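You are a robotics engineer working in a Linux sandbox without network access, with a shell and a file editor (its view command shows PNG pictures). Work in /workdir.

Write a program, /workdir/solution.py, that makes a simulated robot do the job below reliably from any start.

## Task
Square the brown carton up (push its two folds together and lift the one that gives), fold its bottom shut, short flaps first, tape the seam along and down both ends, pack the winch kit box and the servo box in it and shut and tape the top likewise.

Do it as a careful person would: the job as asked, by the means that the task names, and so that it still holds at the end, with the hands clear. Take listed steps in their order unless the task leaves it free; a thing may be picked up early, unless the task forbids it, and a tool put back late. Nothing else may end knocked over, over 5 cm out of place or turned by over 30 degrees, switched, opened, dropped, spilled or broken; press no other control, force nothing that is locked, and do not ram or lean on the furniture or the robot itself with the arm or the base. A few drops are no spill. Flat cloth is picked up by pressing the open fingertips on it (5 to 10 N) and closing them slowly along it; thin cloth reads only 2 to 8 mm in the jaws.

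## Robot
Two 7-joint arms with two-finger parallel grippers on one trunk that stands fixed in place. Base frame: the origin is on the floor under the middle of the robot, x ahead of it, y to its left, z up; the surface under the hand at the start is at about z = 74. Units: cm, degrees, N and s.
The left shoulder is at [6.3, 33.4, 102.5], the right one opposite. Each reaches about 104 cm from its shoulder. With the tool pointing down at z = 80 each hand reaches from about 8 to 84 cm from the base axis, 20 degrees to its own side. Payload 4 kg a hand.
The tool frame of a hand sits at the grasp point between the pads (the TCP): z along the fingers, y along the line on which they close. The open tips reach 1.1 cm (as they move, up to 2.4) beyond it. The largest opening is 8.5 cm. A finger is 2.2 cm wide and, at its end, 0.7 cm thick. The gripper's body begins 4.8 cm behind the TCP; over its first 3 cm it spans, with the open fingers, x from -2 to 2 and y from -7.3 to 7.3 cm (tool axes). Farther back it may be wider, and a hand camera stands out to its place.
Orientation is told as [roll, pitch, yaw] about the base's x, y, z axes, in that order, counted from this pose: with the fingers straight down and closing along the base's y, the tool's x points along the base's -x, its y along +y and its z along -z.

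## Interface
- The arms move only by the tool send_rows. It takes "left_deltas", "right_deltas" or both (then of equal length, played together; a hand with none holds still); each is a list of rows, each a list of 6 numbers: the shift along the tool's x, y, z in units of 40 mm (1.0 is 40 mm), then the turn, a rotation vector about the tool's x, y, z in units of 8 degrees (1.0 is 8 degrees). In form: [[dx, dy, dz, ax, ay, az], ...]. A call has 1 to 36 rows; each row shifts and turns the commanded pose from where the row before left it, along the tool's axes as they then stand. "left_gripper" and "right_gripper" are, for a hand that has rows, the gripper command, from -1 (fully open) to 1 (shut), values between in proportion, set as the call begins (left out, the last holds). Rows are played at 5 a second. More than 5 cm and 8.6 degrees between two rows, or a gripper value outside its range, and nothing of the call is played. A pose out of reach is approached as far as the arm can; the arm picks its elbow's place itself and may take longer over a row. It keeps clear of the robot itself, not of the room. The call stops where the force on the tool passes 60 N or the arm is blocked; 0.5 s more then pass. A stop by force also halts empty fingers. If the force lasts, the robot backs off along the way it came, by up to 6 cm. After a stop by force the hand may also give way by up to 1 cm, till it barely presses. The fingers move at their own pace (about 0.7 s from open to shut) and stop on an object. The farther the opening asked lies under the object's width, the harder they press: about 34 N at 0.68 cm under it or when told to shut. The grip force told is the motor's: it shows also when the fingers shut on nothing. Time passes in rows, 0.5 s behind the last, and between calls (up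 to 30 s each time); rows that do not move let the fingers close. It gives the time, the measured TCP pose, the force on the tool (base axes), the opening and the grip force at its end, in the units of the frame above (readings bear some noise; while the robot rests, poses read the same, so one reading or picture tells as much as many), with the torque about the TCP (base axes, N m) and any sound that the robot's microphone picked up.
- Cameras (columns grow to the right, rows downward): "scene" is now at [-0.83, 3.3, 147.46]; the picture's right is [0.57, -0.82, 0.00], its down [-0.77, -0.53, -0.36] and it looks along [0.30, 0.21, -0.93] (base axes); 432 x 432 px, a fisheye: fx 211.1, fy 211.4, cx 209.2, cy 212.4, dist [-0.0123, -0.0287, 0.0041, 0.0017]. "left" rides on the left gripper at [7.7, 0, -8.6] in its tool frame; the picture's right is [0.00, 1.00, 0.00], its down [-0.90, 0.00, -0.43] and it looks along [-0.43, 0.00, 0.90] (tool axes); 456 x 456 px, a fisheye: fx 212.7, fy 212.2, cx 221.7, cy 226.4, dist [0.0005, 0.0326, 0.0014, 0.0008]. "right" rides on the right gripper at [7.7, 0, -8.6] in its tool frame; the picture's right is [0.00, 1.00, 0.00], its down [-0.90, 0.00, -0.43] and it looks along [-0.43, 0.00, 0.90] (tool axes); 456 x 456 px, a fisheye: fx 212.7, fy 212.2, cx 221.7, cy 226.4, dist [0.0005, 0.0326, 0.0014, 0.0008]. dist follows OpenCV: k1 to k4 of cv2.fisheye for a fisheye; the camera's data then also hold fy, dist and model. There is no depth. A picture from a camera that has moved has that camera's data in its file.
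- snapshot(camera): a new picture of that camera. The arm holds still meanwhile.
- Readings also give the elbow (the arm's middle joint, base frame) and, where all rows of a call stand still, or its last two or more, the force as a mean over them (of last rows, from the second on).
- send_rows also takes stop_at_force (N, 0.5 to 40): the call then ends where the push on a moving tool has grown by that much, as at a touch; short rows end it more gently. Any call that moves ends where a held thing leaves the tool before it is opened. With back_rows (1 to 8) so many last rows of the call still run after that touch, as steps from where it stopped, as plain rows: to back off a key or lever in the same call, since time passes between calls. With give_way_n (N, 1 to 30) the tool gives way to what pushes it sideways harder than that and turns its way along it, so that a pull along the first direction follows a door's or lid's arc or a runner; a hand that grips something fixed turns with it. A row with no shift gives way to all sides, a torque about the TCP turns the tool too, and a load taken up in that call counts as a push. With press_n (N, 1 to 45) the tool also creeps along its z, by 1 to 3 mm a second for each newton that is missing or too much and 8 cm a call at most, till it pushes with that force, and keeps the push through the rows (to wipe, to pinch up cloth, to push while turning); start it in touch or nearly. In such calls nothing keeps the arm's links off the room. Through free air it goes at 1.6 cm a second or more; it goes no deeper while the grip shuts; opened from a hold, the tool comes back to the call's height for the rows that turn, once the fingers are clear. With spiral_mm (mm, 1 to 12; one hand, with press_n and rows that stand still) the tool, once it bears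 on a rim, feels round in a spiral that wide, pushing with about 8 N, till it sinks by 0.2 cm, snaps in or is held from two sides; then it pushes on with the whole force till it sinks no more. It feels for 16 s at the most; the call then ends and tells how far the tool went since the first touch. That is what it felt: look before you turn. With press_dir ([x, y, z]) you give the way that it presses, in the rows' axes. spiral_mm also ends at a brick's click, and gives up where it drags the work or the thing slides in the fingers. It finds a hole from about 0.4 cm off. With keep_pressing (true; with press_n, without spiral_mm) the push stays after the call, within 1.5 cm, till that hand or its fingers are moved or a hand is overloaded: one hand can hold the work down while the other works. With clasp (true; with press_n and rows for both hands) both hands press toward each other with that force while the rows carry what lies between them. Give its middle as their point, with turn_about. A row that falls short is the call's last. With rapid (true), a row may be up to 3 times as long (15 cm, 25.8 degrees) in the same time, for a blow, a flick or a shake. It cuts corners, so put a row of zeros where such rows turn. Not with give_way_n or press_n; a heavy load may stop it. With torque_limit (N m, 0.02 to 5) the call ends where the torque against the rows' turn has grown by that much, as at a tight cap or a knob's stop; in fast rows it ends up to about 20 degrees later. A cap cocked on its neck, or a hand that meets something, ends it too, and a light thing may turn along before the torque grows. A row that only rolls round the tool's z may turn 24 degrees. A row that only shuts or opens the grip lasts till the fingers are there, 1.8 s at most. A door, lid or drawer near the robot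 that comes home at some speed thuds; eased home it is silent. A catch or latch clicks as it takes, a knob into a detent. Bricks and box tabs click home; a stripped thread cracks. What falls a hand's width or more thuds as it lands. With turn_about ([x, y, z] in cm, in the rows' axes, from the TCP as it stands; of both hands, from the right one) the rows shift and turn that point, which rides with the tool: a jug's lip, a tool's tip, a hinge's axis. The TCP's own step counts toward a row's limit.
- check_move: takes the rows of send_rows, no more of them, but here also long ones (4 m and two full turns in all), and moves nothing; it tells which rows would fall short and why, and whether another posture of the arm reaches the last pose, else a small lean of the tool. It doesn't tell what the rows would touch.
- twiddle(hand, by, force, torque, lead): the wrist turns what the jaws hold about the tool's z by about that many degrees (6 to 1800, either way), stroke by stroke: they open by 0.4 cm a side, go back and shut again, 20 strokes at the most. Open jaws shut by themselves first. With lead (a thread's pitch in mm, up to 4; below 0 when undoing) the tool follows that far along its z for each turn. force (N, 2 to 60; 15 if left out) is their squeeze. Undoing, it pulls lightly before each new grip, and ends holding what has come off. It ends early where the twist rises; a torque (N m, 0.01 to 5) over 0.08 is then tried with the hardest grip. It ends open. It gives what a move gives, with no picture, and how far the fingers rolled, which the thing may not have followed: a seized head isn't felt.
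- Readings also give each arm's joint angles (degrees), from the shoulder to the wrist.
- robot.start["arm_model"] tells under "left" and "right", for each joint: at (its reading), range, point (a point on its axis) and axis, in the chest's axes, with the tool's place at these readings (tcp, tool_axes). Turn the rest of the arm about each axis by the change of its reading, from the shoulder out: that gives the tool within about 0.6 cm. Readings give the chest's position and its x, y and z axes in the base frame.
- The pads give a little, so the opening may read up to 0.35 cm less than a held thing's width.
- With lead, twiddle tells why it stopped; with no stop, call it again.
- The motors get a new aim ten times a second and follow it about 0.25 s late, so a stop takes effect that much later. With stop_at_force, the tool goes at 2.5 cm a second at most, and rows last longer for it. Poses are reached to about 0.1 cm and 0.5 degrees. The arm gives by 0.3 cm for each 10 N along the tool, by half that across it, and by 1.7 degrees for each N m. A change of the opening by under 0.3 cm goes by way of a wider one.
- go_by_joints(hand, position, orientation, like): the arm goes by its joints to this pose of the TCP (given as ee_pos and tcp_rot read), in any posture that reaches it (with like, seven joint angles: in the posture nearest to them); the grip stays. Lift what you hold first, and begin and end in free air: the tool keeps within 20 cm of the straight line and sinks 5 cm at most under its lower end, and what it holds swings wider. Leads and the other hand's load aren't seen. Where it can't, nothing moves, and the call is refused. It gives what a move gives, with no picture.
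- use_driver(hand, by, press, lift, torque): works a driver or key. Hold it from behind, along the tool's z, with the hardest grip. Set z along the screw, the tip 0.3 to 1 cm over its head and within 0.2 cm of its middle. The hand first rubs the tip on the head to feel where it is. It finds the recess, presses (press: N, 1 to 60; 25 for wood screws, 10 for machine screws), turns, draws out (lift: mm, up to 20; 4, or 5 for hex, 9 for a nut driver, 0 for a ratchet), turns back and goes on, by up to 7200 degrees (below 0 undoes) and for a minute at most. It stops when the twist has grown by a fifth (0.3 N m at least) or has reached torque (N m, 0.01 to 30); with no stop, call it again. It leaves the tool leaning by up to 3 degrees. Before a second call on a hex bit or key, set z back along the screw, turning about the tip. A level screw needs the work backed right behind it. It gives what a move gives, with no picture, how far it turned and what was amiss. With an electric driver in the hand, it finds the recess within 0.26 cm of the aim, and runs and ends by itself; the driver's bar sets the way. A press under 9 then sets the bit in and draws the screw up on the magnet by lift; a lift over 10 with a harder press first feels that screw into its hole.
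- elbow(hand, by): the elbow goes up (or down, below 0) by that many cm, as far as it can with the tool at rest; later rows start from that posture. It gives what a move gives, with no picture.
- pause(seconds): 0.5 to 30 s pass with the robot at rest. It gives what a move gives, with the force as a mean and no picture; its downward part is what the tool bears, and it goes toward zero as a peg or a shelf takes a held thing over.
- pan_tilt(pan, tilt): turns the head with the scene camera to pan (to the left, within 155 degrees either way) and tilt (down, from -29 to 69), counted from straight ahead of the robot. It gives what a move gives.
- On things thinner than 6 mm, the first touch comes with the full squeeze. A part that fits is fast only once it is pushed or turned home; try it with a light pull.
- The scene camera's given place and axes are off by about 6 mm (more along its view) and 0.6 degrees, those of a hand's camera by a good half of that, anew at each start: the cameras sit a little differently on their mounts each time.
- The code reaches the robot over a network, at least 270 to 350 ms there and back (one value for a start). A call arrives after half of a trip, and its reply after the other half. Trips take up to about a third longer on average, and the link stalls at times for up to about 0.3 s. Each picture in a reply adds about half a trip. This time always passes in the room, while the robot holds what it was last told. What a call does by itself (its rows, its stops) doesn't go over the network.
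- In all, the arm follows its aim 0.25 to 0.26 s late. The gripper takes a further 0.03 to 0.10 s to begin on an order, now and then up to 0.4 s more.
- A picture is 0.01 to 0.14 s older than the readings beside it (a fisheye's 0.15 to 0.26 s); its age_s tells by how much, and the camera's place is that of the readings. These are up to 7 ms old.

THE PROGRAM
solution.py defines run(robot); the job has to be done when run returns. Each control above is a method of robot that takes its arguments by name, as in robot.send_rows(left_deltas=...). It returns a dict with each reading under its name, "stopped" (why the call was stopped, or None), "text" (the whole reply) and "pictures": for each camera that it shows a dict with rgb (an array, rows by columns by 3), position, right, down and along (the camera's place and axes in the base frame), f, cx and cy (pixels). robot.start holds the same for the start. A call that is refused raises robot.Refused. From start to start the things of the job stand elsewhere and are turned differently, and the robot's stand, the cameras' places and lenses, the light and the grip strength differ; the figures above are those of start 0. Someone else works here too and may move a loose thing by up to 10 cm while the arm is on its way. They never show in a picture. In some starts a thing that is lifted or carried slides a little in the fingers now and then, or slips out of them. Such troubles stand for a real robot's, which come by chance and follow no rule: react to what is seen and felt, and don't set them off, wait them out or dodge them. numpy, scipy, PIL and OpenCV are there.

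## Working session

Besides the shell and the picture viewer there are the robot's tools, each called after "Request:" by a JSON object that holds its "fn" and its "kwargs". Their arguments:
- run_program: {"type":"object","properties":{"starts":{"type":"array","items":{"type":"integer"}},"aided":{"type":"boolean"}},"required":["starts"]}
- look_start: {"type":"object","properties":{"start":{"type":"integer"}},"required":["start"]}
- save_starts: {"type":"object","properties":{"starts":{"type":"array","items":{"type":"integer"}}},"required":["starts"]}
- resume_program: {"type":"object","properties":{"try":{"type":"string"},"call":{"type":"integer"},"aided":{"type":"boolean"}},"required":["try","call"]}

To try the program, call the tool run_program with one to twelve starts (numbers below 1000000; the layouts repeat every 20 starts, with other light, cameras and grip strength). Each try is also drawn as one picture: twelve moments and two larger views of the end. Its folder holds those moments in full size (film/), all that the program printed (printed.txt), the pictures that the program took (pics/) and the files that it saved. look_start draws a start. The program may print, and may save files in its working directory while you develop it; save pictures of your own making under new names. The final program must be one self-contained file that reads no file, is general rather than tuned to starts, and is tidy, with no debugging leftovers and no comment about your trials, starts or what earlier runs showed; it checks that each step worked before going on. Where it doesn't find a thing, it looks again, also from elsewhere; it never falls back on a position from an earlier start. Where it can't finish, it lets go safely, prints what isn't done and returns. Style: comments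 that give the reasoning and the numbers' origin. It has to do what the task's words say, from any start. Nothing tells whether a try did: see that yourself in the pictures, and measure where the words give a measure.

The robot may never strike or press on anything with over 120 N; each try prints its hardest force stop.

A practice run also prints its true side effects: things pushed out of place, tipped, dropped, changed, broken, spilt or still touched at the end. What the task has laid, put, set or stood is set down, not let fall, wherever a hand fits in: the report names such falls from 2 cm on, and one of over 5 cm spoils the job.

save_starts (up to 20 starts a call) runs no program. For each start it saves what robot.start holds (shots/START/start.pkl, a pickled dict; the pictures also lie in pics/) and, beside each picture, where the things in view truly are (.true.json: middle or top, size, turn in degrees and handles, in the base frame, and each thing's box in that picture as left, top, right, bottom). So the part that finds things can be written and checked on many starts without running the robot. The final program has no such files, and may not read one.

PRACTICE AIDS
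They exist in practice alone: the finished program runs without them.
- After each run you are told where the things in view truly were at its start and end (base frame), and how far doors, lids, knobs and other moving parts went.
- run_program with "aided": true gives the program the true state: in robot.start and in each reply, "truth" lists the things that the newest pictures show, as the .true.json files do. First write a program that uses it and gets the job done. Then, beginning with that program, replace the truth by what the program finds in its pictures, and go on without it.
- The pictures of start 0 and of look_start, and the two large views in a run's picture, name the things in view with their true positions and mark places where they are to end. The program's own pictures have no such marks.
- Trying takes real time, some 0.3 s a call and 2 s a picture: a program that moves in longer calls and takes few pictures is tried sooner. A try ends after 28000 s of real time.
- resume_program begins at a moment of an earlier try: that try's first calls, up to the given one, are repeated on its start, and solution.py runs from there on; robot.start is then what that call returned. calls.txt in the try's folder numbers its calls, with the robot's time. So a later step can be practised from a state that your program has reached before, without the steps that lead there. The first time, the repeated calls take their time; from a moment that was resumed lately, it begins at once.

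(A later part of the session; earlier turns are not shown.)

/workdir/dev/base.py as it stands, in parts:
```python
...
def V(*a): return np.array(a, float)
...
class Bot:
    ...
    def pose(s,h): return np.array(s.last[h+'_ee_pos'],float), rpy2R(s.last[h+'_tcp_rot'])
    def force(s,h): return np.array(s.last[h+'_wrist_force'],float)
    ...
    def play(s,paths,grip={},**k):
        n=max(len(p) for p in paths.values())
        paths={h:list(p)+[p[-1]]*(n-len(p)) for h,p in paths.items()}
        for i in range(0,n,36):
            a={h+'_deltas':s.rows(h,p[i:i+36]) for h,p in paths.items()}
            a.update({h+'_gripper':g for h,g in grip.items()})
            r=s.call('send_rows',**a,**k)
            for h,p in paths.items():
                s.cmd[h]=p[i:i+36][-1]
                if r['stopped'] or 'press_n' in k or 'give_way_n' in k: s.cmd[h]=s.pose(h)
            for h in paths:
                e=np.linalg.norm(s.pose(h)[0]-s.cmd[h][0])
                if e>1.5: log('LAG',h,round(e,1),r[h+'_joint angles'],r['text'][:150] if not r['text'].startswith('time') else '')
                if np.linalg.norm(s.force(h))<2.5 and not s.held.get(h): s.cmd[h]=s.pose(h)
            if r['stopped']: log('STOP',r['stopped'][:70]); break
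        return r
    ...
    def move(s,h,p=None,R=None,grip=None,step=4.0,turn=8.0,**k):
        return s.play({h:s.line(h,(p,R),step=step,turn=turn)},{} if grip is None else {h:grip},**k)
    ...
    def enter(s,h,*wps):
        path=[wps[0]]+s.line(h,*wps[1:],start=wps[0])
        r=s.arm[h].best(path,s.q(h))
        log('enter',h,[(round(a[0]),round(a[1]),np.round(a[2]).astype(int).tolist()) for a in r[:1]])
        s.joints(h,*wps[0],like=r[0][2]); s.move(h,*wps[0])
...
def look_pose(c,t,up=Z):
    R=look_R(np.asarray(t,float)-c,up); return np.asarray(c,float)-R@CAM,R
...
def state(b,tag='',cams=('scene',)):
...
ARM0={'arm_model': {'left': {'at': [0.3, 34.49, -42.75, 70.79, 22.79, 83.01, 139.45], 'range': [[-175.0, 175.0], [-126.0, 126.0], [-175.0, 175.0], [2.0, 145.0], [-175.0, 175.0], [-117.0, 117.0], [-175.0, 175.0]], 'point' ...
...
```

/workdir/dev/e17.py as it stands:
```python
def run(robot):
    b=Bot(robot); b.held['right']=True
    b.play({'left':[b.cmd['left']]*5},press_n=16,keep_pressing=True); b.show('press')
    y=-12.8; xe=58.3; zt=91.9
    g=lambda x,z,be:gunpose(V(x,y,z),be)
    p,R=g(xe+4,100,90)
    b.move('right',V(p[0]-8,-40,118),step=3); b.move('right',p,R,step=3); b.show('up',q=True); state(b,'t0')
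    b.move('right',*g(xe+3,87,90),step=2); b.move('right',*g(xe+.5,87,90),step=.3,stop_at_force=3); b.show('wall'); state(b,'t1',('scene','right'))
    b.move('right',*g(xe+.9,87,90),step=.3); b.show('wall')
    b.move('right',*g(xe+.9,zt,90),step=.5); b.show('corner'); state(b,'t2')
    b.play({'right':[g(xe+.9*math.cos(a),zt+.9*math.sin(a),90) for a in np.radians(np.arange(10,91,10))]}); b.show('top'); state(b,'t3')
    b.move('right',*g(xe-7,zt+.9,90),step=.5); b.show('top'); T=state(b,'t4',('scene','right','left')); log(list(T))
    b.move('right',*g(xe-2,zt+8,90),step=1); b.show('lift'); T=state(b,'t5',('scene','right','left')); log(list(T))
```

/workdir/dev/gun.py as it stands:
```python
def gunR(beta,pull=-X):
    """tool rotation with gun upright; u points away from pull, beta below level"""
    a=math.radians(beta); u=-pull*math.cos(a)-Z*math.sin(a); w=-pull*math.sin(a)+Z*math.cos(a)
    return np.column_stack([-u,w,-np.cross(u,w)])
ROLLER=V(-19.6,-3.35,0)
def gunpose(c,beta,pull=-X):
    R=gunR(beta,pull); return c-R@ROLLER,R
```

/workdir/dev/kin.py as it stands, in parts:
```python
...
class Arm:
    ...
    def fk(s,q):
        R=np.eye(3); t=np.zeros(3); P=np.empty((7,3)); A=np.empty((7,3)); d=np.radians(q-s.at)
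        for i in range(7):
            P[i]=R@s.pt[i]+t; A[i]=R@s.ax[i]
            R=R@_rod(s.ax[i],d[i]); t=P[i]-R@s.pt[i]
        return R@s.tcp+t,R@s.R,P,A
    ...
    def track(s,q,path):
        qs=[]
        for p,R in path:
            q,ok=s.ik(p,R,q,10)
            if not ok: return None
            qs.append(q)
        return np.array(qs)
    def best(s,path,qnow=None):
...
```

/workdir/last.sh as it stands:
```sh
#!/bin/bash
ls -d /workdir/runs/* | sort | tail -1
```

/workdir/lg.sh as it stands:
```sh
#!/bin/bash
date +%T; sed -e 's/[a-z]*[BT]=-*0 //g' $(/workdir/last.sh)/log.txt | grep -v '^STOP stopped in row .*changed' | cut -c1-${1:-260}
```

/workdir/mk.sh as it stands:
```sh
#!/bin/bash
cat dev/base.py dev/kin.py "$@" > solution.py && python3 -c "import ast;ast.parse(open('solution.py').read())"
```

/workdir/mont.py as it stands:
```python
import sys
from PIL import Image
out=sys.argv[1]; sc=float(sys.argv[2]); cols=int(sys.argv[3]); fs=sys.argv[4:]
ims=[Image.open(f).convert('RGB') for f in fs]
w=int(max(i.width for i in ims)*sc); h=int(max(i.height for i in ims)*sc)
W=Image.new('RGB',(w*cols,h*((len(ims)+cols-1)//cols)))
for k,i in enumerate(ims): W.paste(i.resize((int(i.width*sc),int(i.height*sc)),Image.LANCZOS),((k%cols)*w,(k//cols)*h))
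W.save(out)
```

View /workdir/tmp/m.png

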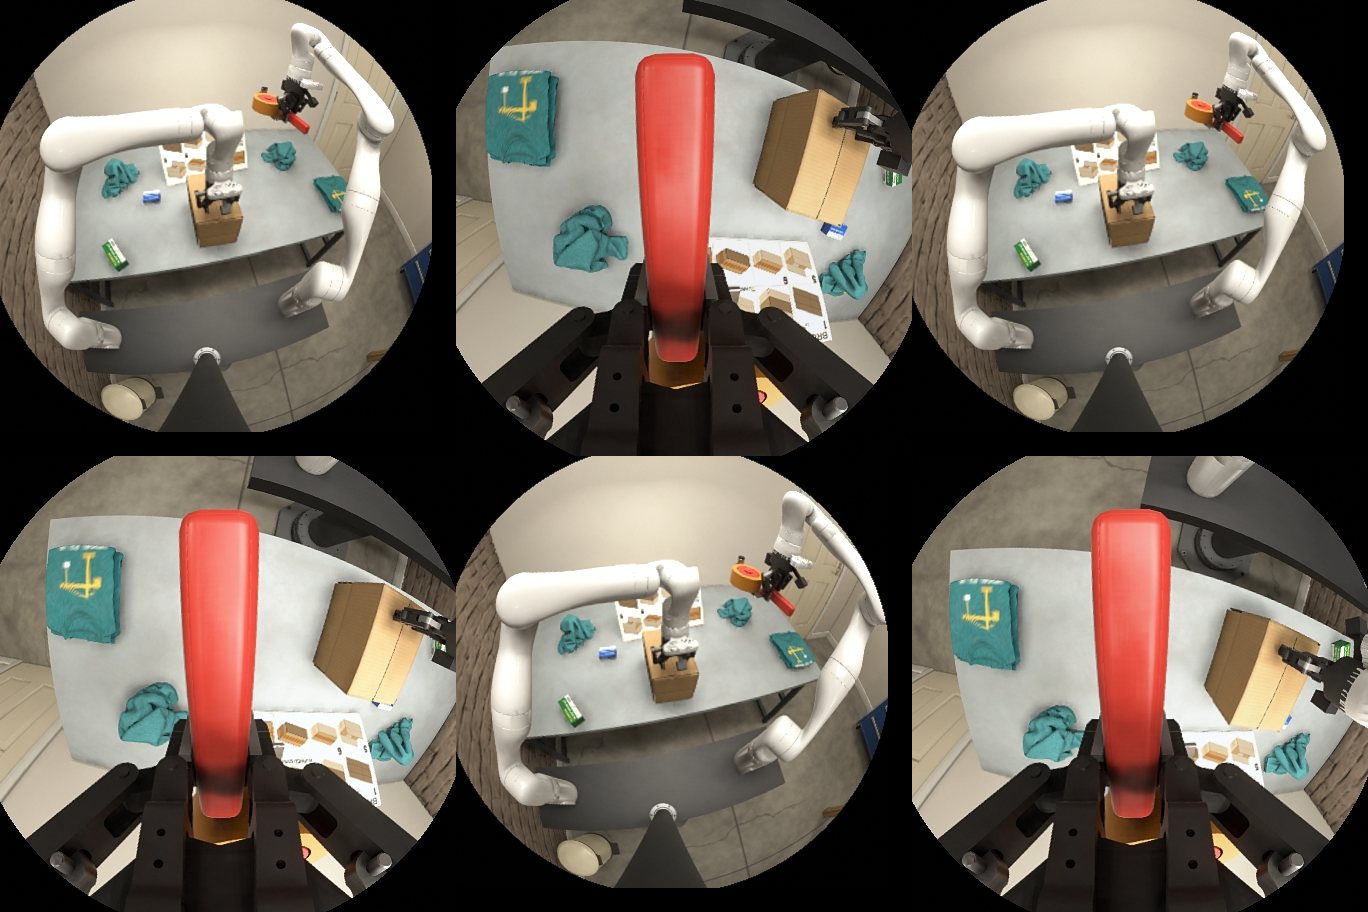

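```bash
cd /workdir; python3 - <<'EOF'
s=open('dev/base.py').read()
s=s.replace("if np.linalg.norm(s.force(h))<2.5 and not s.held.get(h): s.cmd[h]=s.pose(h)","if np.linalg.norm(s.force(h)+Z*4.4*bool(s.held.get(h)))<2.5: s.cmd[h]=s.pose(h)")
open('dev/base.py','w').write(s)
s=open('dev/e17.py').read()
s=s.replace("""    b.move('right',V(p[0]-8,-40,118),step=3); b.move('right',p,R,step=3);""","""    b.enter('right',(V(p[0]-10,-45,120),R),(p,R),g(xe+1,87,90),g(xe,93,90),g(38,93,50),g(34,87,40)); b.move('right',p,R,step=3);""")
open('dev/e17.py','w').write(s)
EOF
./mk.sh dev/gun.py dev/e17.py
```

```text
(no output)
```

Request:
{"fn": "resume_program", "kwargs": {"try": "runs/022_start12", "call": 137, "aided": true}}

```text
start 12: the program crashed; ended at 353 s after 2 calls; force stops 0; side effects: carton back bottom is still touched; carton front bottom is still touched; tape gun is still touched; picture: runs/024_start12/film.png
truly, at the start (base frame, cm): brown carton middle [45.1, -6.7, 74.2], turned -95.0 degrees; winch kit box middle [37.9, 28.0, 76.2], turned 30.0 degrees; brown carton inside top [40.6, -6.3, 81.8], turned -95.0 degrees; servo box middle [63.9, 11.1, 75.8], turned 85.0 degrees; brown carton back top flap middle [52.7, -22.4, 75.1], turned to 0.0 degrees (shut 90.0, open 0.0); brown carton back wall middle [43.8, -21.6, 75.1], turned to 178.0 degrees (shut 90.0, open 0.0); brown carton front top flap middle [53.9, -7.4, 74.2], turned to 0.0 degrees (shut 90.0, open 0.0); brown carton left top flap middle [53.8, -3.9, 74.8], turned to 0.0 degrees (shut 90.0, open 0.0); brown carton back bottom flap middle [35.0, -20.9, 75.1], turned to 0.0 degrees (shut 90.0, open 0.0); brown carton left wall middle [45.4, -3.2, 74.8], turned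 to 2.0 degrees (shut 90.0, open 0.0); brown carton front bottom flap middle [36.2, -6.0, 74.2], turned to 0.0 degrees (shut 90.0, open 0.0); brown carton left bottom flap middle [36.9, -2.5, 74.8], turned to 0.0 degrees (shut 90.0, open 0.0); carton leaflet middle [82.1, -16.5, 87.3], turned -84.0 degrees; red tape gun middle [48.0, -48.9, 76.9], turned 14.0 degrees; teal club t-shirt middle [80.1, 28.1, 77.8]
truly, at the end (base frame, cm): brown carton middle [46.7, -20.7, 86.6], turned 0.0 degrees; winch kit box middle [37.9, 28.0, 76.2], turned 30.0 degrees; brown carton inside top [46.7, -13.0, 91.1], turned 0.0 degrees; servo box middle [63.9, 11.1, 75.8], turned 85.0 degrees; brown carton left bottom flap middle [39.6, -13.2, 91.2], turned to 91.4 degrees (shut 90.0, open 0.0); brown carton front bottom flap middle [46.7, -16.9, 91.7], turned to 90.3 degrees (shut 90.0, open 0.0); brown carton left wall middle [35.8, -13.0, 86.6], turned to 87.4 degrees (shut 90.0, open 0.0); brown carton back bottom flap middle [47.3, -9.2, 91.7], turned to 90.3 degrees (shut 90.0, open 0.0); red tape gun middle [48.5, -48.8, 107.1], turned 14.0 degrees; brown carton back wall middle [47.3, -5.3, 86.6], turned to 92.6 degrees (shut 90.0, open 0.0); brown carton right bottom flap middle [54.4, -12.9, 91.3], turned to 90.5 degrees (shut 90.0, open 0.0); brown carton left top flap middle [35.8, -13.0, 78.1], turned to -0.0 degrees (shut 90.0, open 0.0); brown carton front top flap middle [46.7, -20.6, 77.8], turned to 0.7 degrees (shut 90.0, open 0.0); brown carton right wall middle [58.2, -13.0, 86.6], turned to 87.4 degrees (shut 90.0, open 0.0); brown carton right top flap middle [58.2, -13.0, 78.2], turned to -0.0 degrees (shut 90.0, open 0.0); folded club t-shirt middle [49.0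, -81.3, 77.1], turned -89.0 degrees
truly, parts that move: brown carton back top flap turns from 90 (shut) to 0 (open) degrees: 0 at the start, 0 to 0 on the way, 0 at the end; brown carton back wall turns from 90 (shut) to 0 (open) degrees: 178 at the start, 92.6 to 178 on the way, 92.6 at the end; brown carton front top flap turns from 90 (shut) to 0 (open) degrees: 0 at the start, 0 to 0.7 on the way, 0.7 at the end; brown carton left top flap turns from 90 (shut) to 0 (open) degrees: 0 at the start, 0 to 0 on the way, -0 at the end; brown carton back bottom flap turns from 90 (shut) to 0 (open) degrees: 0 at the start, 0 to 90.3 on the way, 90.3 at the end; brown carton left wall turns from 90 (shut) to 0 (open) degrees: 2 at the start, 2 to 87.4 on the way, 87.4 at the end; brown carton front bottom flap turns from 90 (shut) to 0 (open) degrees: 0 at the start, 0 to 90.3 on the way, 90.3 at the end; brown carton left bottom flap turns from 90 (shut) to 0 (open) degrees: 0 at the start, 0 to 91.4 on the way, 91.4 at the end
solution.py:92: UserWarning: Gimbal lock detected. Setting third angle to zero since it is not possible to uniquely determine all angles.
  s.joints(h,*wps[0],like=r[0][2]); s.move(h,*wps[0])
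Traceback (most recent call last):
  File "solution.py", line 197, in run
    b.enter('right',(V(p[0]-10,-45,120),R),(p,R),g(xe+1,87,90),g(xe,93,90),g(38,93,50),g(34,87,40)); b.move('right',p,R,step=3); b.show('up',q=True); state(b,'t0')
    ~~~~~~~^^^^^^^^^^^^^^^^^^^^^^^^^^^^^^^^^^^^^^^^^^^^^^^^^^^^^^^^^^^^^^^^^^^^^^^^^^^^^^^^^^^^^^^^
  File "solution.py", line 92, in enter
    s.joints(h,*wps[0],like=r[0][2]); s.move(h,*wps[0])
    ~~~~~~~~^^^^^^^^^^^^^^^^^^^^^^^^
  File "solution.py", line 74, in joints
    r=s.call('go_by_joints',**k); s.cmd[h]=s.pose(h); return r
  File "solution.py", line 30, in call
    r=getattr(s.r,name)(**k)
Refused: it found no way there; nothing moved
```

```bash
cd /workdir; ./lg.sh 320; tail -24 $(./last.sh)/calls.txt | tr '\n' ';';  r=$(./last.sh); python3 mont.py tmp/m.png 1 3 $r/t1_scene.png $r/t1_right.png $r/t4_scene.png $r/t4_right.png $r/t5_scene.png $r/t5_right.png
```

```text
19:33:36
[press] #1 L [40.0, -13.0, 93.4] F[-0.9, 1.3, 12.8] g6.72 R [43.3, -51.8, 106.9] F[0.2, -0.1, -4.5] g2.18
enter right [(-5, -9, [-55, 62, -46, 44, 132, -114, -84])]
115 291.5 s send_rows;116 291.9 s snapshot;117 294.4 s send_rows;118 294.8 s snapshot;119 297.3 s send_rows;120 297.6 s snapshot;121 303.1 s send_rows;122 303.4 s snapshot;123 305.5 s send_rows;124 307.1 s send_rows;125 319.9 s go_by_joints;126 321.0 s send_rows;127 323.4 s send_rows;128 325.2 s send_rows;129 329.3 s send_rows;130 330.9 s send_rows;131 346.0 s go_by_joints;132 347.0 s send_rows;133 348.3 s send_rows;134 351.5 s send_rows;135 351.8 s snapshot;136 353.6 s send_rows;137 349.3 s snapshot;138 351.4 s send_rows;Traceback (most recent call last):
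  File "/workdir/mont.py", line 4, in <module>
    ims=[Image.open(f).convert('RGB') for f in fs]
         ~~~~~~~~~~^^^
    fp = builtins.open(filename, "rb")
FileNotFoundError: [Errno 2] No such file or directory: '/workdir/runs/024_start12/t1_scene.png'
```

View /workdir/tmp/m.png

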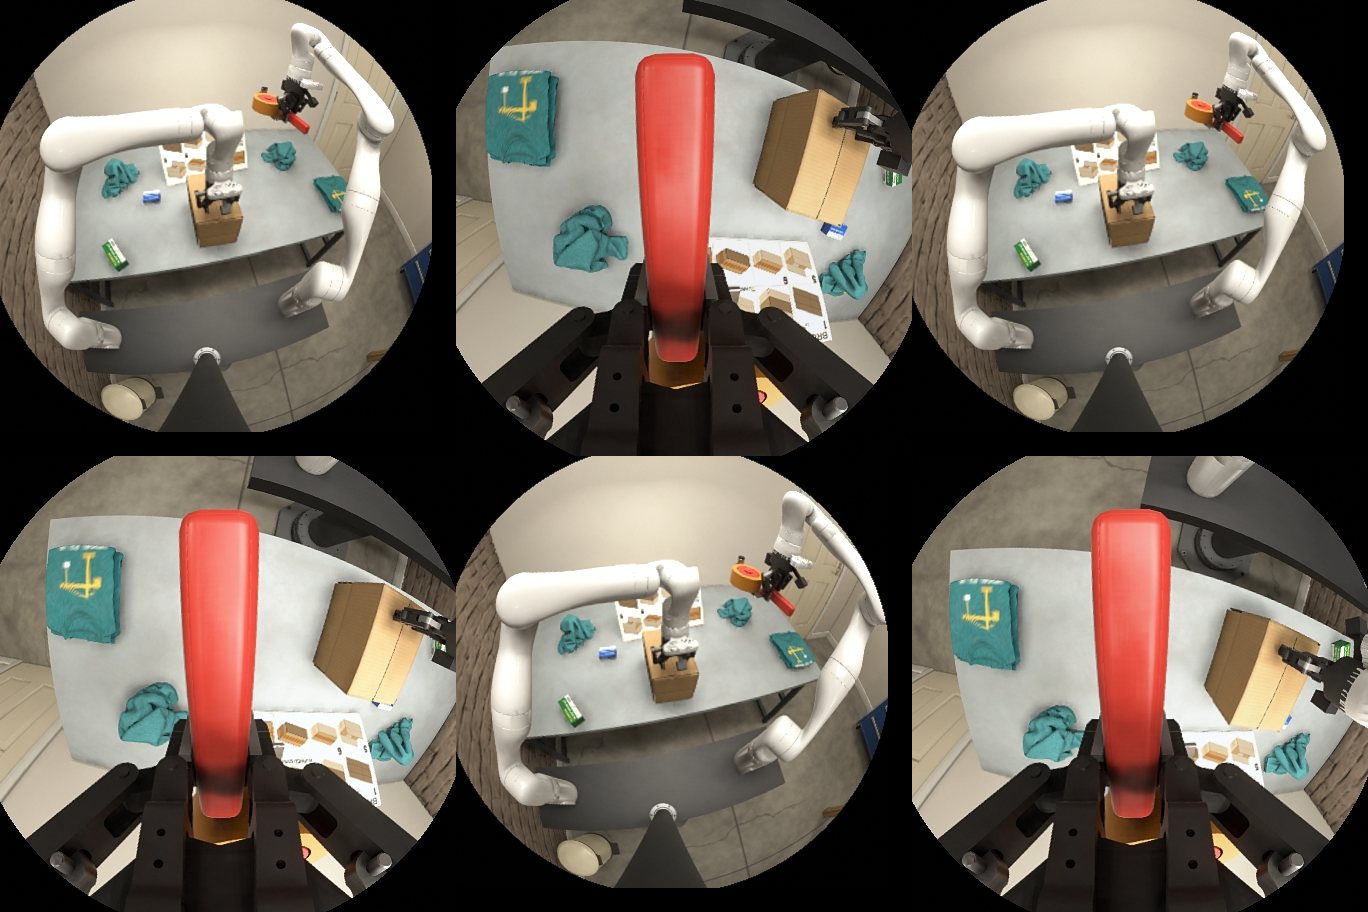

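```bash
cd /workdir; cat > tmp/k2.py <<'EOF'
exec(open('dev/base.py').read()+open('dev/kin.py').read()+open('dev/gun.py').read())
A=Arm(ARM0,'right')
def line(*wps):
    p,R=wps[0]; path=[wps[0]]
    for q,Q in wps[1:]:
        rv=Rot.from_matrix(R.T@Q).as_rotvec(); n=max(1,math.ceil(np.linalg.norm(q-p)/4),math.ceil(math.degrees(np.linalg.norm(rv))/8))
        for i in range(1,n+1): path.append((p+(q-p)*i/n, R@Rot.from_rotvec(rv*i/n).as_matrix()))
        p,R=q,Q
    return path
y=-12.8; xe=58.3
g=lambda x,z,be:gunpose(V(x,y,z),be)
q=V(-68,56,-110,83,56,111,167); p,R,_,_=A.fk(q)
path=line((p,R),gunpose(V(55,-35,100),75),g(62,100,90),g(60,87,90),g(58,93,90),g(36,93,70),g(34,87,70))
qs=A.track(q,path); print(np.round(qs[::2]))
for r in A.best(path)[:4]: print(r[:3])
EOF
python3 tmp/k2.py
```

```text
[[ -68.   56. -110.   83.   56.  111.  167.]
 [ -61.   57. -104.   68.   48.  118.  162.]
 [ -54.   59.  -99.   55.   40.  124.  154.]
 [ -50.   62.  -96.   45.   30.  127.  143.]
 [ -49.   65.  -95.   40.   19.  127.  130.]
 [ -51.   68.  -95.   43.    9.  120.  116.]
 [ -56.   72.  -95.   51.    0.  108.  105.]
 [ -61.   74.  -95.   63.   -7.   92.   98.]
 [ -61.   75.  -94.   71.  -11.   79.   94.]
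 [ -54.   74.  -92.   70.  -12.   72.   91.]
 [ -45.   73.  -90.   67.  -13.   67.   87.]
 [ -36.   72.  -87.   62.  -14.   64.   84.]
 [ -39.   78.  -86.   69.  -12.   60.   89.]
 [ -40.   83.  -84.   74.  -10.   57.   94.]
 [ -43.   78.  -87.   77.  -13.   56.   90.]
 [ -50.   78.  -90.   93.  -13.   47.   96.]
 [ -57.   78.  -94.  108.  -12.   39.  100.]
 [ -64.   79.  -98.  121.  -12.   32.  103.]
 [ -70.   79. -103.  133.  -12.   26.  105.]
 [ -71.   86.  -94.  139.   -6.   22.  111.]]
(np.float64(-2.3593130569198024), -9.720513666886518, array([ -70.05,   51.3 , -103.84,   82.95,   51.54,  105.75,  171.4 ]))
(np.float64(-31.443092665141766), -37.43765517818389, array([ 24.36,  34.1 ,  88.74,  86.08, 146.41, -92.77,  76.95]))
(np.float64(-31.509907623937845), -37.48236774169351, array([ 24.38,  34.24,  88.95,  86.08, 146.27, -92.88,  77.1 ]))
(np.float64(-31.544746113934785), -37.50568646462665, array([ 24.39,  34.31,  89.05,  86.08, 146.19, -92.93,  77.18]))
```

```bash
cd /workdir; python3 - <<'EOF'
s=open('dev/e17.py').read()
s=s.replace("""b.enter('right',(V(p[0]-10,-45,120),R),(p,R),g(xe+1,87,90),g(xe,93,90),g(38,93,50),g(34,87,40)); b.move('right',p,R,step=3);""","""b.move('right',*gunpose(V(43,-42,86),75),turn=6); b.move('right',*gunpose(V(52,-28,98),85)); b.move('right',p,R,step=3);""")
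open('dev/e17.py','w').write(s)
EOF
./mk.sh dev/gun.py dev/e17.py
```

```text
(no output)
```

Request:
{"fn": "resume_program", "kwargs": {"try": "runs/022_start12", "call": 137, "aided": true}}

```text
start 12: the program ran to its end; ended at 386 s after 22 calls; force stops 0; side effects: carton back bottom is still touched; carton front bottom is still touched; tape gun is still touched; picture: runs/025_start12/film.png
truly, at the start (base frame, cm): brown carton middle [45.1, -6.7, 74.2], turned -95.0 degrees; winch kit box middle [37.9, 28.0, 76.2], turned 30.0 degrees; brown carton inside top [40.6, -6.3, 81.8], turned -95.0 degrees; servo box middle [63.9, 11.1, 75.8], turned 85.0 degrees; brown carton back top flap middle [52.7, -22.4, 75.1], turned to 0.0 degrees (shut 90.0, open 0.0); brown carton back wall middle [43.8, -21.6, 75.1], turned to 178.0 degrees (shut 90.0, open 0.0); brown carton front top flap middle [53.9, -7.4, 74.2], turned to 0.0 degrees (shut 90.0, open 0.0); brown carton left top flap middle [53.8, -3.9, 74.8], turned to 0.0 degrees (shut 90.0, open 0.0); brown carton back bottom flap middle [35.0, -20.9, 75.1], turned to 0.0 degrees (shut 90.0, open 0.0); brown carton left wall middle [45.4, -3.2, 74.8], turned to 2.0 degrees (shut 90.0, open 0.0); brown carton front bottom flap middle [36.2, -6.0, 74.2], turned to 0.0 degrees (shut 90.0, open 0.0); brown carton left bottom flap middle [36.9, -2.5, 74.8], turned to 0.0 degrees (shut 90.0, open 0.0); carton leaflet middle [82.1, -16.5, 87.3], turned -84.0 degrees; red tape gun middle [48.0, -48.9, 76.9], turned 14.0 degrees; teal club t-shirt middle [80.1, 28.1, 77.8]
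truly, at the end (base frame, cm): brown carton middle [46.7, -20.7, 86.6], turned 0.0 degrees; winch kit box middle [37.9, 28.0, 76.2], turned 30.0 degrees; brown carton inside top [46.7, -13.1, 91.1], turned 0.0 degrees; servo box middle [63.9, 11.1, 75.8], turned 85.0 degrees; brown carton left bottom flap middle [39.6, -13.2, 91.2], turned to 91.4 degrees (shut 90.0, open 0.0); brown carton front bottom flap middle [46.7, -16.9, 91.7], turned to 90.3 degrees (shut 90.0, open 0.0); brown carton left wall middle [35.8, -13.0, 86.6], turned to 87.4 degrees (shut 90.0, open 0.0); brown carton back bottom flap middle [47.3, -9.2, 91.7], turned to 90.3 degrees (shut 90.0, open 0.0); red tape gun middle [61.4, -12.9, 113.9], turned -180.0 degrees; brown carton back wall middle [47.3, -5.4, 86.6], turned to 92.6 degrees (shut 90.0, open 0.0); brown carton left top flap middle [35.8, -13.0, 78.1], turned to -0.0 degrees (shut 90.0, open 0.0); brown carton right wall middle [58.2, -13.0, 86.6], turned to 87.4 degrees (shut 90.0, open 0.0); brown carton right top flap middle [58.2, -13.1, 78.2], turned to -0.0 degrees (shut 90.0, open 0.0); carton leaflet middle [82.1, -16.5, 87.3], turned -84.0 degrees
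truly, parts that move: brown carton back top flap turns from 90 (shut) to 0 (open) degrees: 0 at the start, 0 to 0 on the way, 0 at the end; brown carton back wall turns from 90 (shut) to 0 (open) degrees: 178 at the start, 92.6 to 178 on the way, 92.6 at the end; brown carton front top flap turns from 90 (shut) to 0 (open) degrees: 0 at the start, 0 to 1 on the way, 1 at the end; brown carton left top flap turns from 90 (shut) to 0 (open) degrees: 0 at the start, 0 to 0 on the way, -0 at the end; brown carton back bottom flap turns from 90 (shut) to 0 (open) degrees: 0 at the start, 0 to 90.3 on the way, 90.3 at the end; brown carton left wall turns from 90 (shut) to 0 (open) degrees: 2 at the start, 2 to 87.4 on the way, 87.4 at the end; brown carton front bottom flap turns from 90 (shut) to 0 (open) degrees: 0 at the start, 0 to 90.4 on the way, 90.3 at the end; brown carton left bottom flap turns from 90 (shut) to 0 (open) degrees: 0 at the start, 0 to 91.4 on the way, 91.4 at the end
```

```bash
cd /workdir; ./lg.sh 320; tail -24 $(./last.sh)/calls.txt | tr '\n' ';';  r=$(./last.sh); python3 mont.py tmp/m.png 1 3 $r/t1_scene.png $r/t1_right.png $r/t4_scene.png $r/t4_right.png $r/t5_scene.png $r/t5_right.png
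```

```text
19:36:58
[press] #1 L [40.0, -13.0, 93.4] F[-1.0, 1.5, 13.7] g6.72 R [43.3, -51.8, 106.9] F[0.2, -0.1, -4.5] g2.18
[up] #4 L [40.0, -13.0, 93.4] F[0.0, -0.7, 15.2] g6.79 q[36, 46, -38, 67, 27, 75, 109] R [65.4, -13.0, 119.6] F[-0.4, -0.4, -4.3] g2.18 q[-36, 67, -76, 62, -27, 67, 91]
<t0> backB=90 backW=93 frontB=90 frontT=1 leftB=91 leftW=87 rightW=87 | [46.7, -20.7, 86.6] yaw 0.0 tilt 90
[wall] #6 L [40.0, -13.0, 93.4] F[-1.7, 0.0, 15.7] g6.79 R [62.7, -12.8, 106.5] F[0.9, 0.2, -3.8] g2.18
<t1> backB=90 backW=93 frontB=90 frontT=1 leftB=91 leftW=87 rightW=87 | [46.7, -20.7, 86.6] yaw 0.0 tilt 90
TEXT 7 ['heard: rip']
[wall] #7 L [40.0, -13.0, 93.4] F[-0.9, 2.0, 14.9] g6.79 R [62.6, -12.8, 106.6] F[4.2, -0.1, -4.1] g2.19
[corner] #8 L [40.0, -13.0, 93.4] F[0.4, 0.3, 15.5] g6.79 R [62.6, -12.8, 111.7] F[2.6, -0.7, -3.6] g2.19
<t2> backB=90 backW=93 frontB=90 leftB=91 leftW=87 rightW=87 | [46.7, -20.7, 86.6] yaw 0.0 tilt 90
TEXT 9 ['heard: rip']
[top] #9 L [40.0, -13.0, 93.4] F[-1.0, 1.1, 16.3] g6.79 R [61.8, -12.7, 112.6] F[4.8, 0.4, -1.2] g2.19
<t3> backB=90 backW=93 frontB=90 leftB=91 leftW=87 rightW=87 | [46.7, -20.7, 86.6] yaw 0.0 tilt 90
TEXT 10 ['heard: rip, rip']
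[top] #10 L [40.0, -13.0, 93.4] F[-0.6, 1.7, 14.9] g6.79 R [54.5, -12.6, 112.9] F[1.3, 0.2, 3.9] g2.19
<t4> backB=90 backW=93 frontB=90 leftB=91 leftW=87 rightW=87 | [46.7, -20.7, 86.6] yaw 0.0 tilt 90
['brown carton', 'winch kit box', 'brown carton inside', 'servo box', 'brown carton left bottom flap', 'brown carton front bottom flap', 'brown carton left wall', 'brown carton back bottom flap', 'red tape gun', 'brown carton back wall', 'brown carton left top flap', 'brown carton right wall', 'brown carton right top f
[lift] #11 L [40.0, -13.0, 93.4] F[-0.4, 0.4, 14.9] g6.79 R [59.7, -12.6, 119.6] F[-0.4, 0.3, -3.5] g2.19
<t5> backB=90 backW=93 frontB=90 leftB=91 leftW=87 rightW=87 | [46.7, -20.7, 86.6] yaw 0.0 tilt 90
['brown carton', 'winch kit box', 'brown carton inside', 'servo box', 'brown carton left bottom flap', 'brown carton front bottom flap', 'brown carton left wall', 'brown carton back bottom flap', 'red tape gun', 'brown carton back wall', 'brown carton left top flap', 'brown carton right wall', 'brown carton right top f
136 353.6 s send_rows;137 349.3 s snapshot;138 351.4 s send_rows;139 356.2 s send_rows;140 358.2 s send_rows;141 360.6 s send_rows;142 360.9 s snapshot;143 363.5 s send_rows;144 366.2 s send_rows;145 366.5 s snapshot;146 367.2 s snapshot;147 368.6 s send_rows;148 371.4 s send_rows;149 371.8 s snapshot;150 374.7 s send_rows;151 375.0 s snapshot;152 379.0 s send_rows;153 379.3 s snapshot;154 380.0 s snapshot;155 380.6 s snapshot;156 383.6 s send_rows;157 384.0 s snapshot;158 384.6 s snapshot;159 385.3 s snapshot;
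```

```bash
cd /workdir; r=$(./last.sh); python3 mont.py tmp/m.png 1.6 2 $r/t4_right.png $r/t5_right.png $r/t5_scene.png $r/t5_left.png
```

```text
(no output)
```

View /workdir/tmp/m.png

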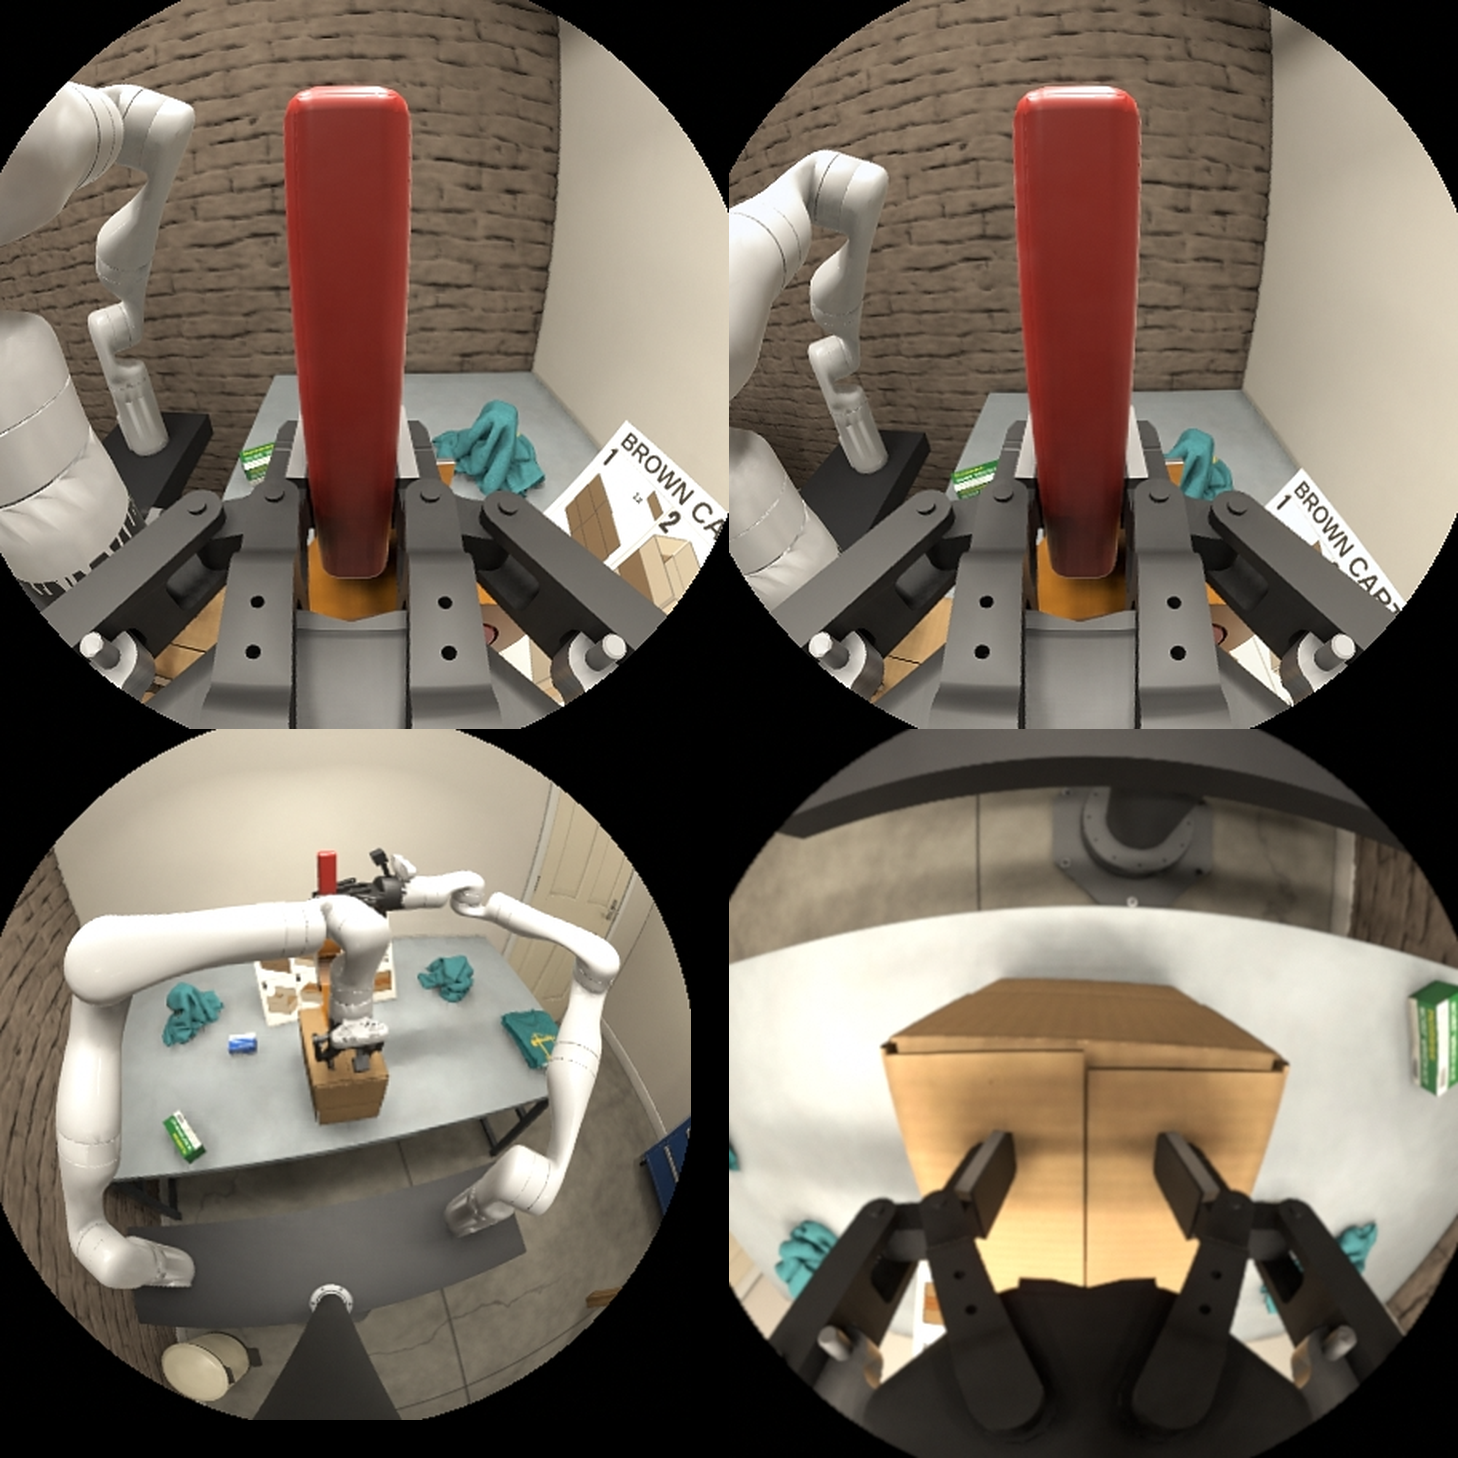

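```bash
cd /workdir
cat > dev/e18.py <<'EOF'
def run(robot):
    b=Bot(robot); b.held['right']=True
    b.move('left',b.cmd['left'][0]+Z*8,step=1); state(b,'a')
    b.move('left',b.cmd['left'][0]+Y*22+Z*3); state(b,'b')
    b.enter('left',look_pose(V(58,12,104),V(56,-13,92))); state(b,'c',('left',))
    b.move('left',*look_pose(V(70,3,100),V(58,-13,90))); state(b,'d',('left',))
    b.move('left',*look_pose(V(52,0,112),V(54,-13,92))); state(b,'e',('left',))
EOF
./mk.sh dev/gun.py dev/e18.py
```

```text
(no output)
```

Request:
{"fn": "resume_program", "kwargs": {"try": "runs/025_start12", "call": 159, "aided": true}}

```text
start 12: the program ran to its end; ended at 403 s after 11 calls; force stops 0; side effects: tape gun is still touched; picture: runs/026_start12/film.png
truly, at the start (base frame, cm): brown carton middle [45.1, -6.7, 74.2], turned -95.0 degrees; winch kit box middle [37.9, 28.0, 76.2], turned 30.0 degrees; brown carton inside top [40.6, -6.3, 81.8], turned -95.0 degrees; servo box middle [63.9, 11.1, 75.8], turned 85.0 degrees; brown carton back top flap middle [52.7, -22.4, 75.1], turned to 0.0 degrees (shut 90.0, open 0.0); brown carton back wall middle [43.8, -21.6, 75.1], turned to 178.0 degrees (shut 90.0, open 0.0); brown carton front top flap middle [53.9, -7.4, 74.2], turned to 0.0 degrees (shut 90.0, open 0.0); brown carton left top flap middle [53.8, -3.9, 74.8], turned to 0.0 degrees (shut 90.0, open 0.0); brown carton back bottom flap middle [35.0, -20.9, 75.1], turned to 0.0 degrees (shut 90.0, open 0.0); brown carton left wall middle [45.4, -3.2, 74.8], turned to 2.0 degrees (shut 90.0, open 0.0); brown carton front bottom flap middle [36.2, -6.0, 74.2], turned to 0.0 degrees (shut 90.0, open 0.0); brown carton left bottom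 flap middle [36.9, -2.5, 74.8], turned to 0.0 degrees (shut 90.0, open 0.0); carton leaflet middle [82.1, -16.5, 87.3], turned -84.0 degrees; red tape gun middle [48.0, -48.9, 76.9], turned 14.0 degrees; teal club t-shirt middle [80.1, 28.1, 77.8]
truly, at the end (base frame, cm): winch kit box middle [37.9, 28.0, 76.2], turned 30.0 degrees; brown carton inside top [46.7, -13.1, 91.1], turned 0.0 degrees; servo box middle [63.9, 11.1, 75.8], turned 85.0 degrees; red tape gun middle [61.4, -12.9, 113.8], turned 178.0 degrees; brown carton back bottom flap middle [47.3, -9.2, 91.7], turned to 90.3 degrees (shut 90.0, open 0.0); brown carton right bottom flap middle [54.4, -12.9, 91.3], turned to 90.5 degrees (shut 90.0, open 0.0); brown carton back wall middle [47.3, -5.4, 86.6], turned to 92.6 degrees (shut 90.0, open 0.0); brown carton front bottom flap middle [46.7, -16.9, 91.7], turned to 90.3 degrees (shut 90.0, open 0.0); brown carton right wall middle [58.2, -13.0, 86.6], turned to 87.4 degrees (shut 90.0, open 0.0); brown carton left bottom flap middle [39.6, -13.2, 91.2], turned to 91.4 degrees (shut 90.0, open 0.0); brown carton back top flap middle [47.3, -5.4, 77.8], turned to 0.3 degrees (shut 90.0, open 0.0); brown carton left wall middle [35.8, -13.1, 86.6], turned to 87.4 degrees (shut 90.0, open 0.0); brown carton left top flap middle [35.8, -13.1, 78.2], turned to -0.0 degrees (shut 90.0, open 0.0); carton leaflet middle [82.1, -16.5, 87.3], turned -84.0 degrees
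truly, parts that move: brown carton back top flap turns from 90 (shut) to 0 (open) degrees: 0 at the start, 0 to 0.3 on the way, 0.3 at the end; brown carton back wall turns from 90 (shut) to 0 (open) degrees: 178 at the start, 92.6 to 178 on the way, 92.6 at the end; brown carton front top flap turns from 90 (shut) to 0 (open) degrees: 0 at the start, 0 to 1 on the way, 1 at the end; brown carton left top flap turns from 90 (shut) to 0 (open) degrees: 0 at the start, 0 to 0 on the way, -0 at the end; brown carton back bottom flap turns from 90 (shut) to 0 (open) degrees: 0 at the start, 0 to 90.3 on the way, 90.3 at the end; brown carton left wall turns from 90 (shut) to 0 (open) degrees: 2 at the start, 2 to 87.4 on the way, 87.4 at the end; brown carton front bottom flap turns from 90 (shut) to 0 (open) degrees: 0 at the start, 0 to 90.4 on the way, 90.3 at the end; brown carton left bottom flap turns from 90 (shut) to 0 (open) degrees: 0 at the start, 0 to 91.4 on the way, 91.4 at the end
solution.py:154: RuntimeWarning: overflow encountered in power
  u=(q-s.mid)/s.half; g=-centre*(u**5+.08*u)
solution.py:155: RuntimeWarning: invalid value encountered in matmul
  dq+=g-Ji@(J@g)
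```

```bash
cd /workdir; ./lg.sh 320;  r=$(./last.sh); python3 mont.py tmp/m.png 1.6 2 $r/b_scene.png $r/c_left.png $r/d_left.png $r/e_left.png
```

```text
19:40:29
STOP stopped in row 3 (left hand): the held thing left the tool; the comman
<a> backB=90 backW=93 frontB=90 frontT=1 leftB=91 leftW=87 rightW=87 | [46.7, -20.7, 86.6] yaw 0.0 tilt 90
<b> backB=90 backW=93 frontB=90 frontT=1 leftB=91 leftW=87 rightW=87 | [46.7, -20.7, 86.6] yaw 0.0 tilt 90
enter left [(32, 38, [-25, 71, -44, 85, -55, 63, 137])]
<c> backB=90 backW=93 frontB=90 frontT=1 leftB=91 leftW=87 rightB=90 rightW=87 | [46.7, -20.7, 86.6] yaw 0.0 tilt 90
TEXT 5 ['left hand out of reach, approached as far as the arm can: row 4 (row 4: the arm is stretched; short by 0.4 cm and 1.0 degrees)']
LAG left 2.7 [3.0, 93.9, -41.6, 12.0, -42.2, 107.2, 103.5] 
<d> backB=90 backW=93 frontB=90 frontT=1 leftB=91 leftW=87 rightB=90 rightW=87 | [46.7, -20.7, 86.6] yaw 0.0 tilt 90
<e> backB=90 backW=93 frontB=90 frontT=1 leftB=91 leftW=87 rightB=90 rightW=87 | [46.7, -20.7, 86.6] yaw 0.0 tilt 90
```

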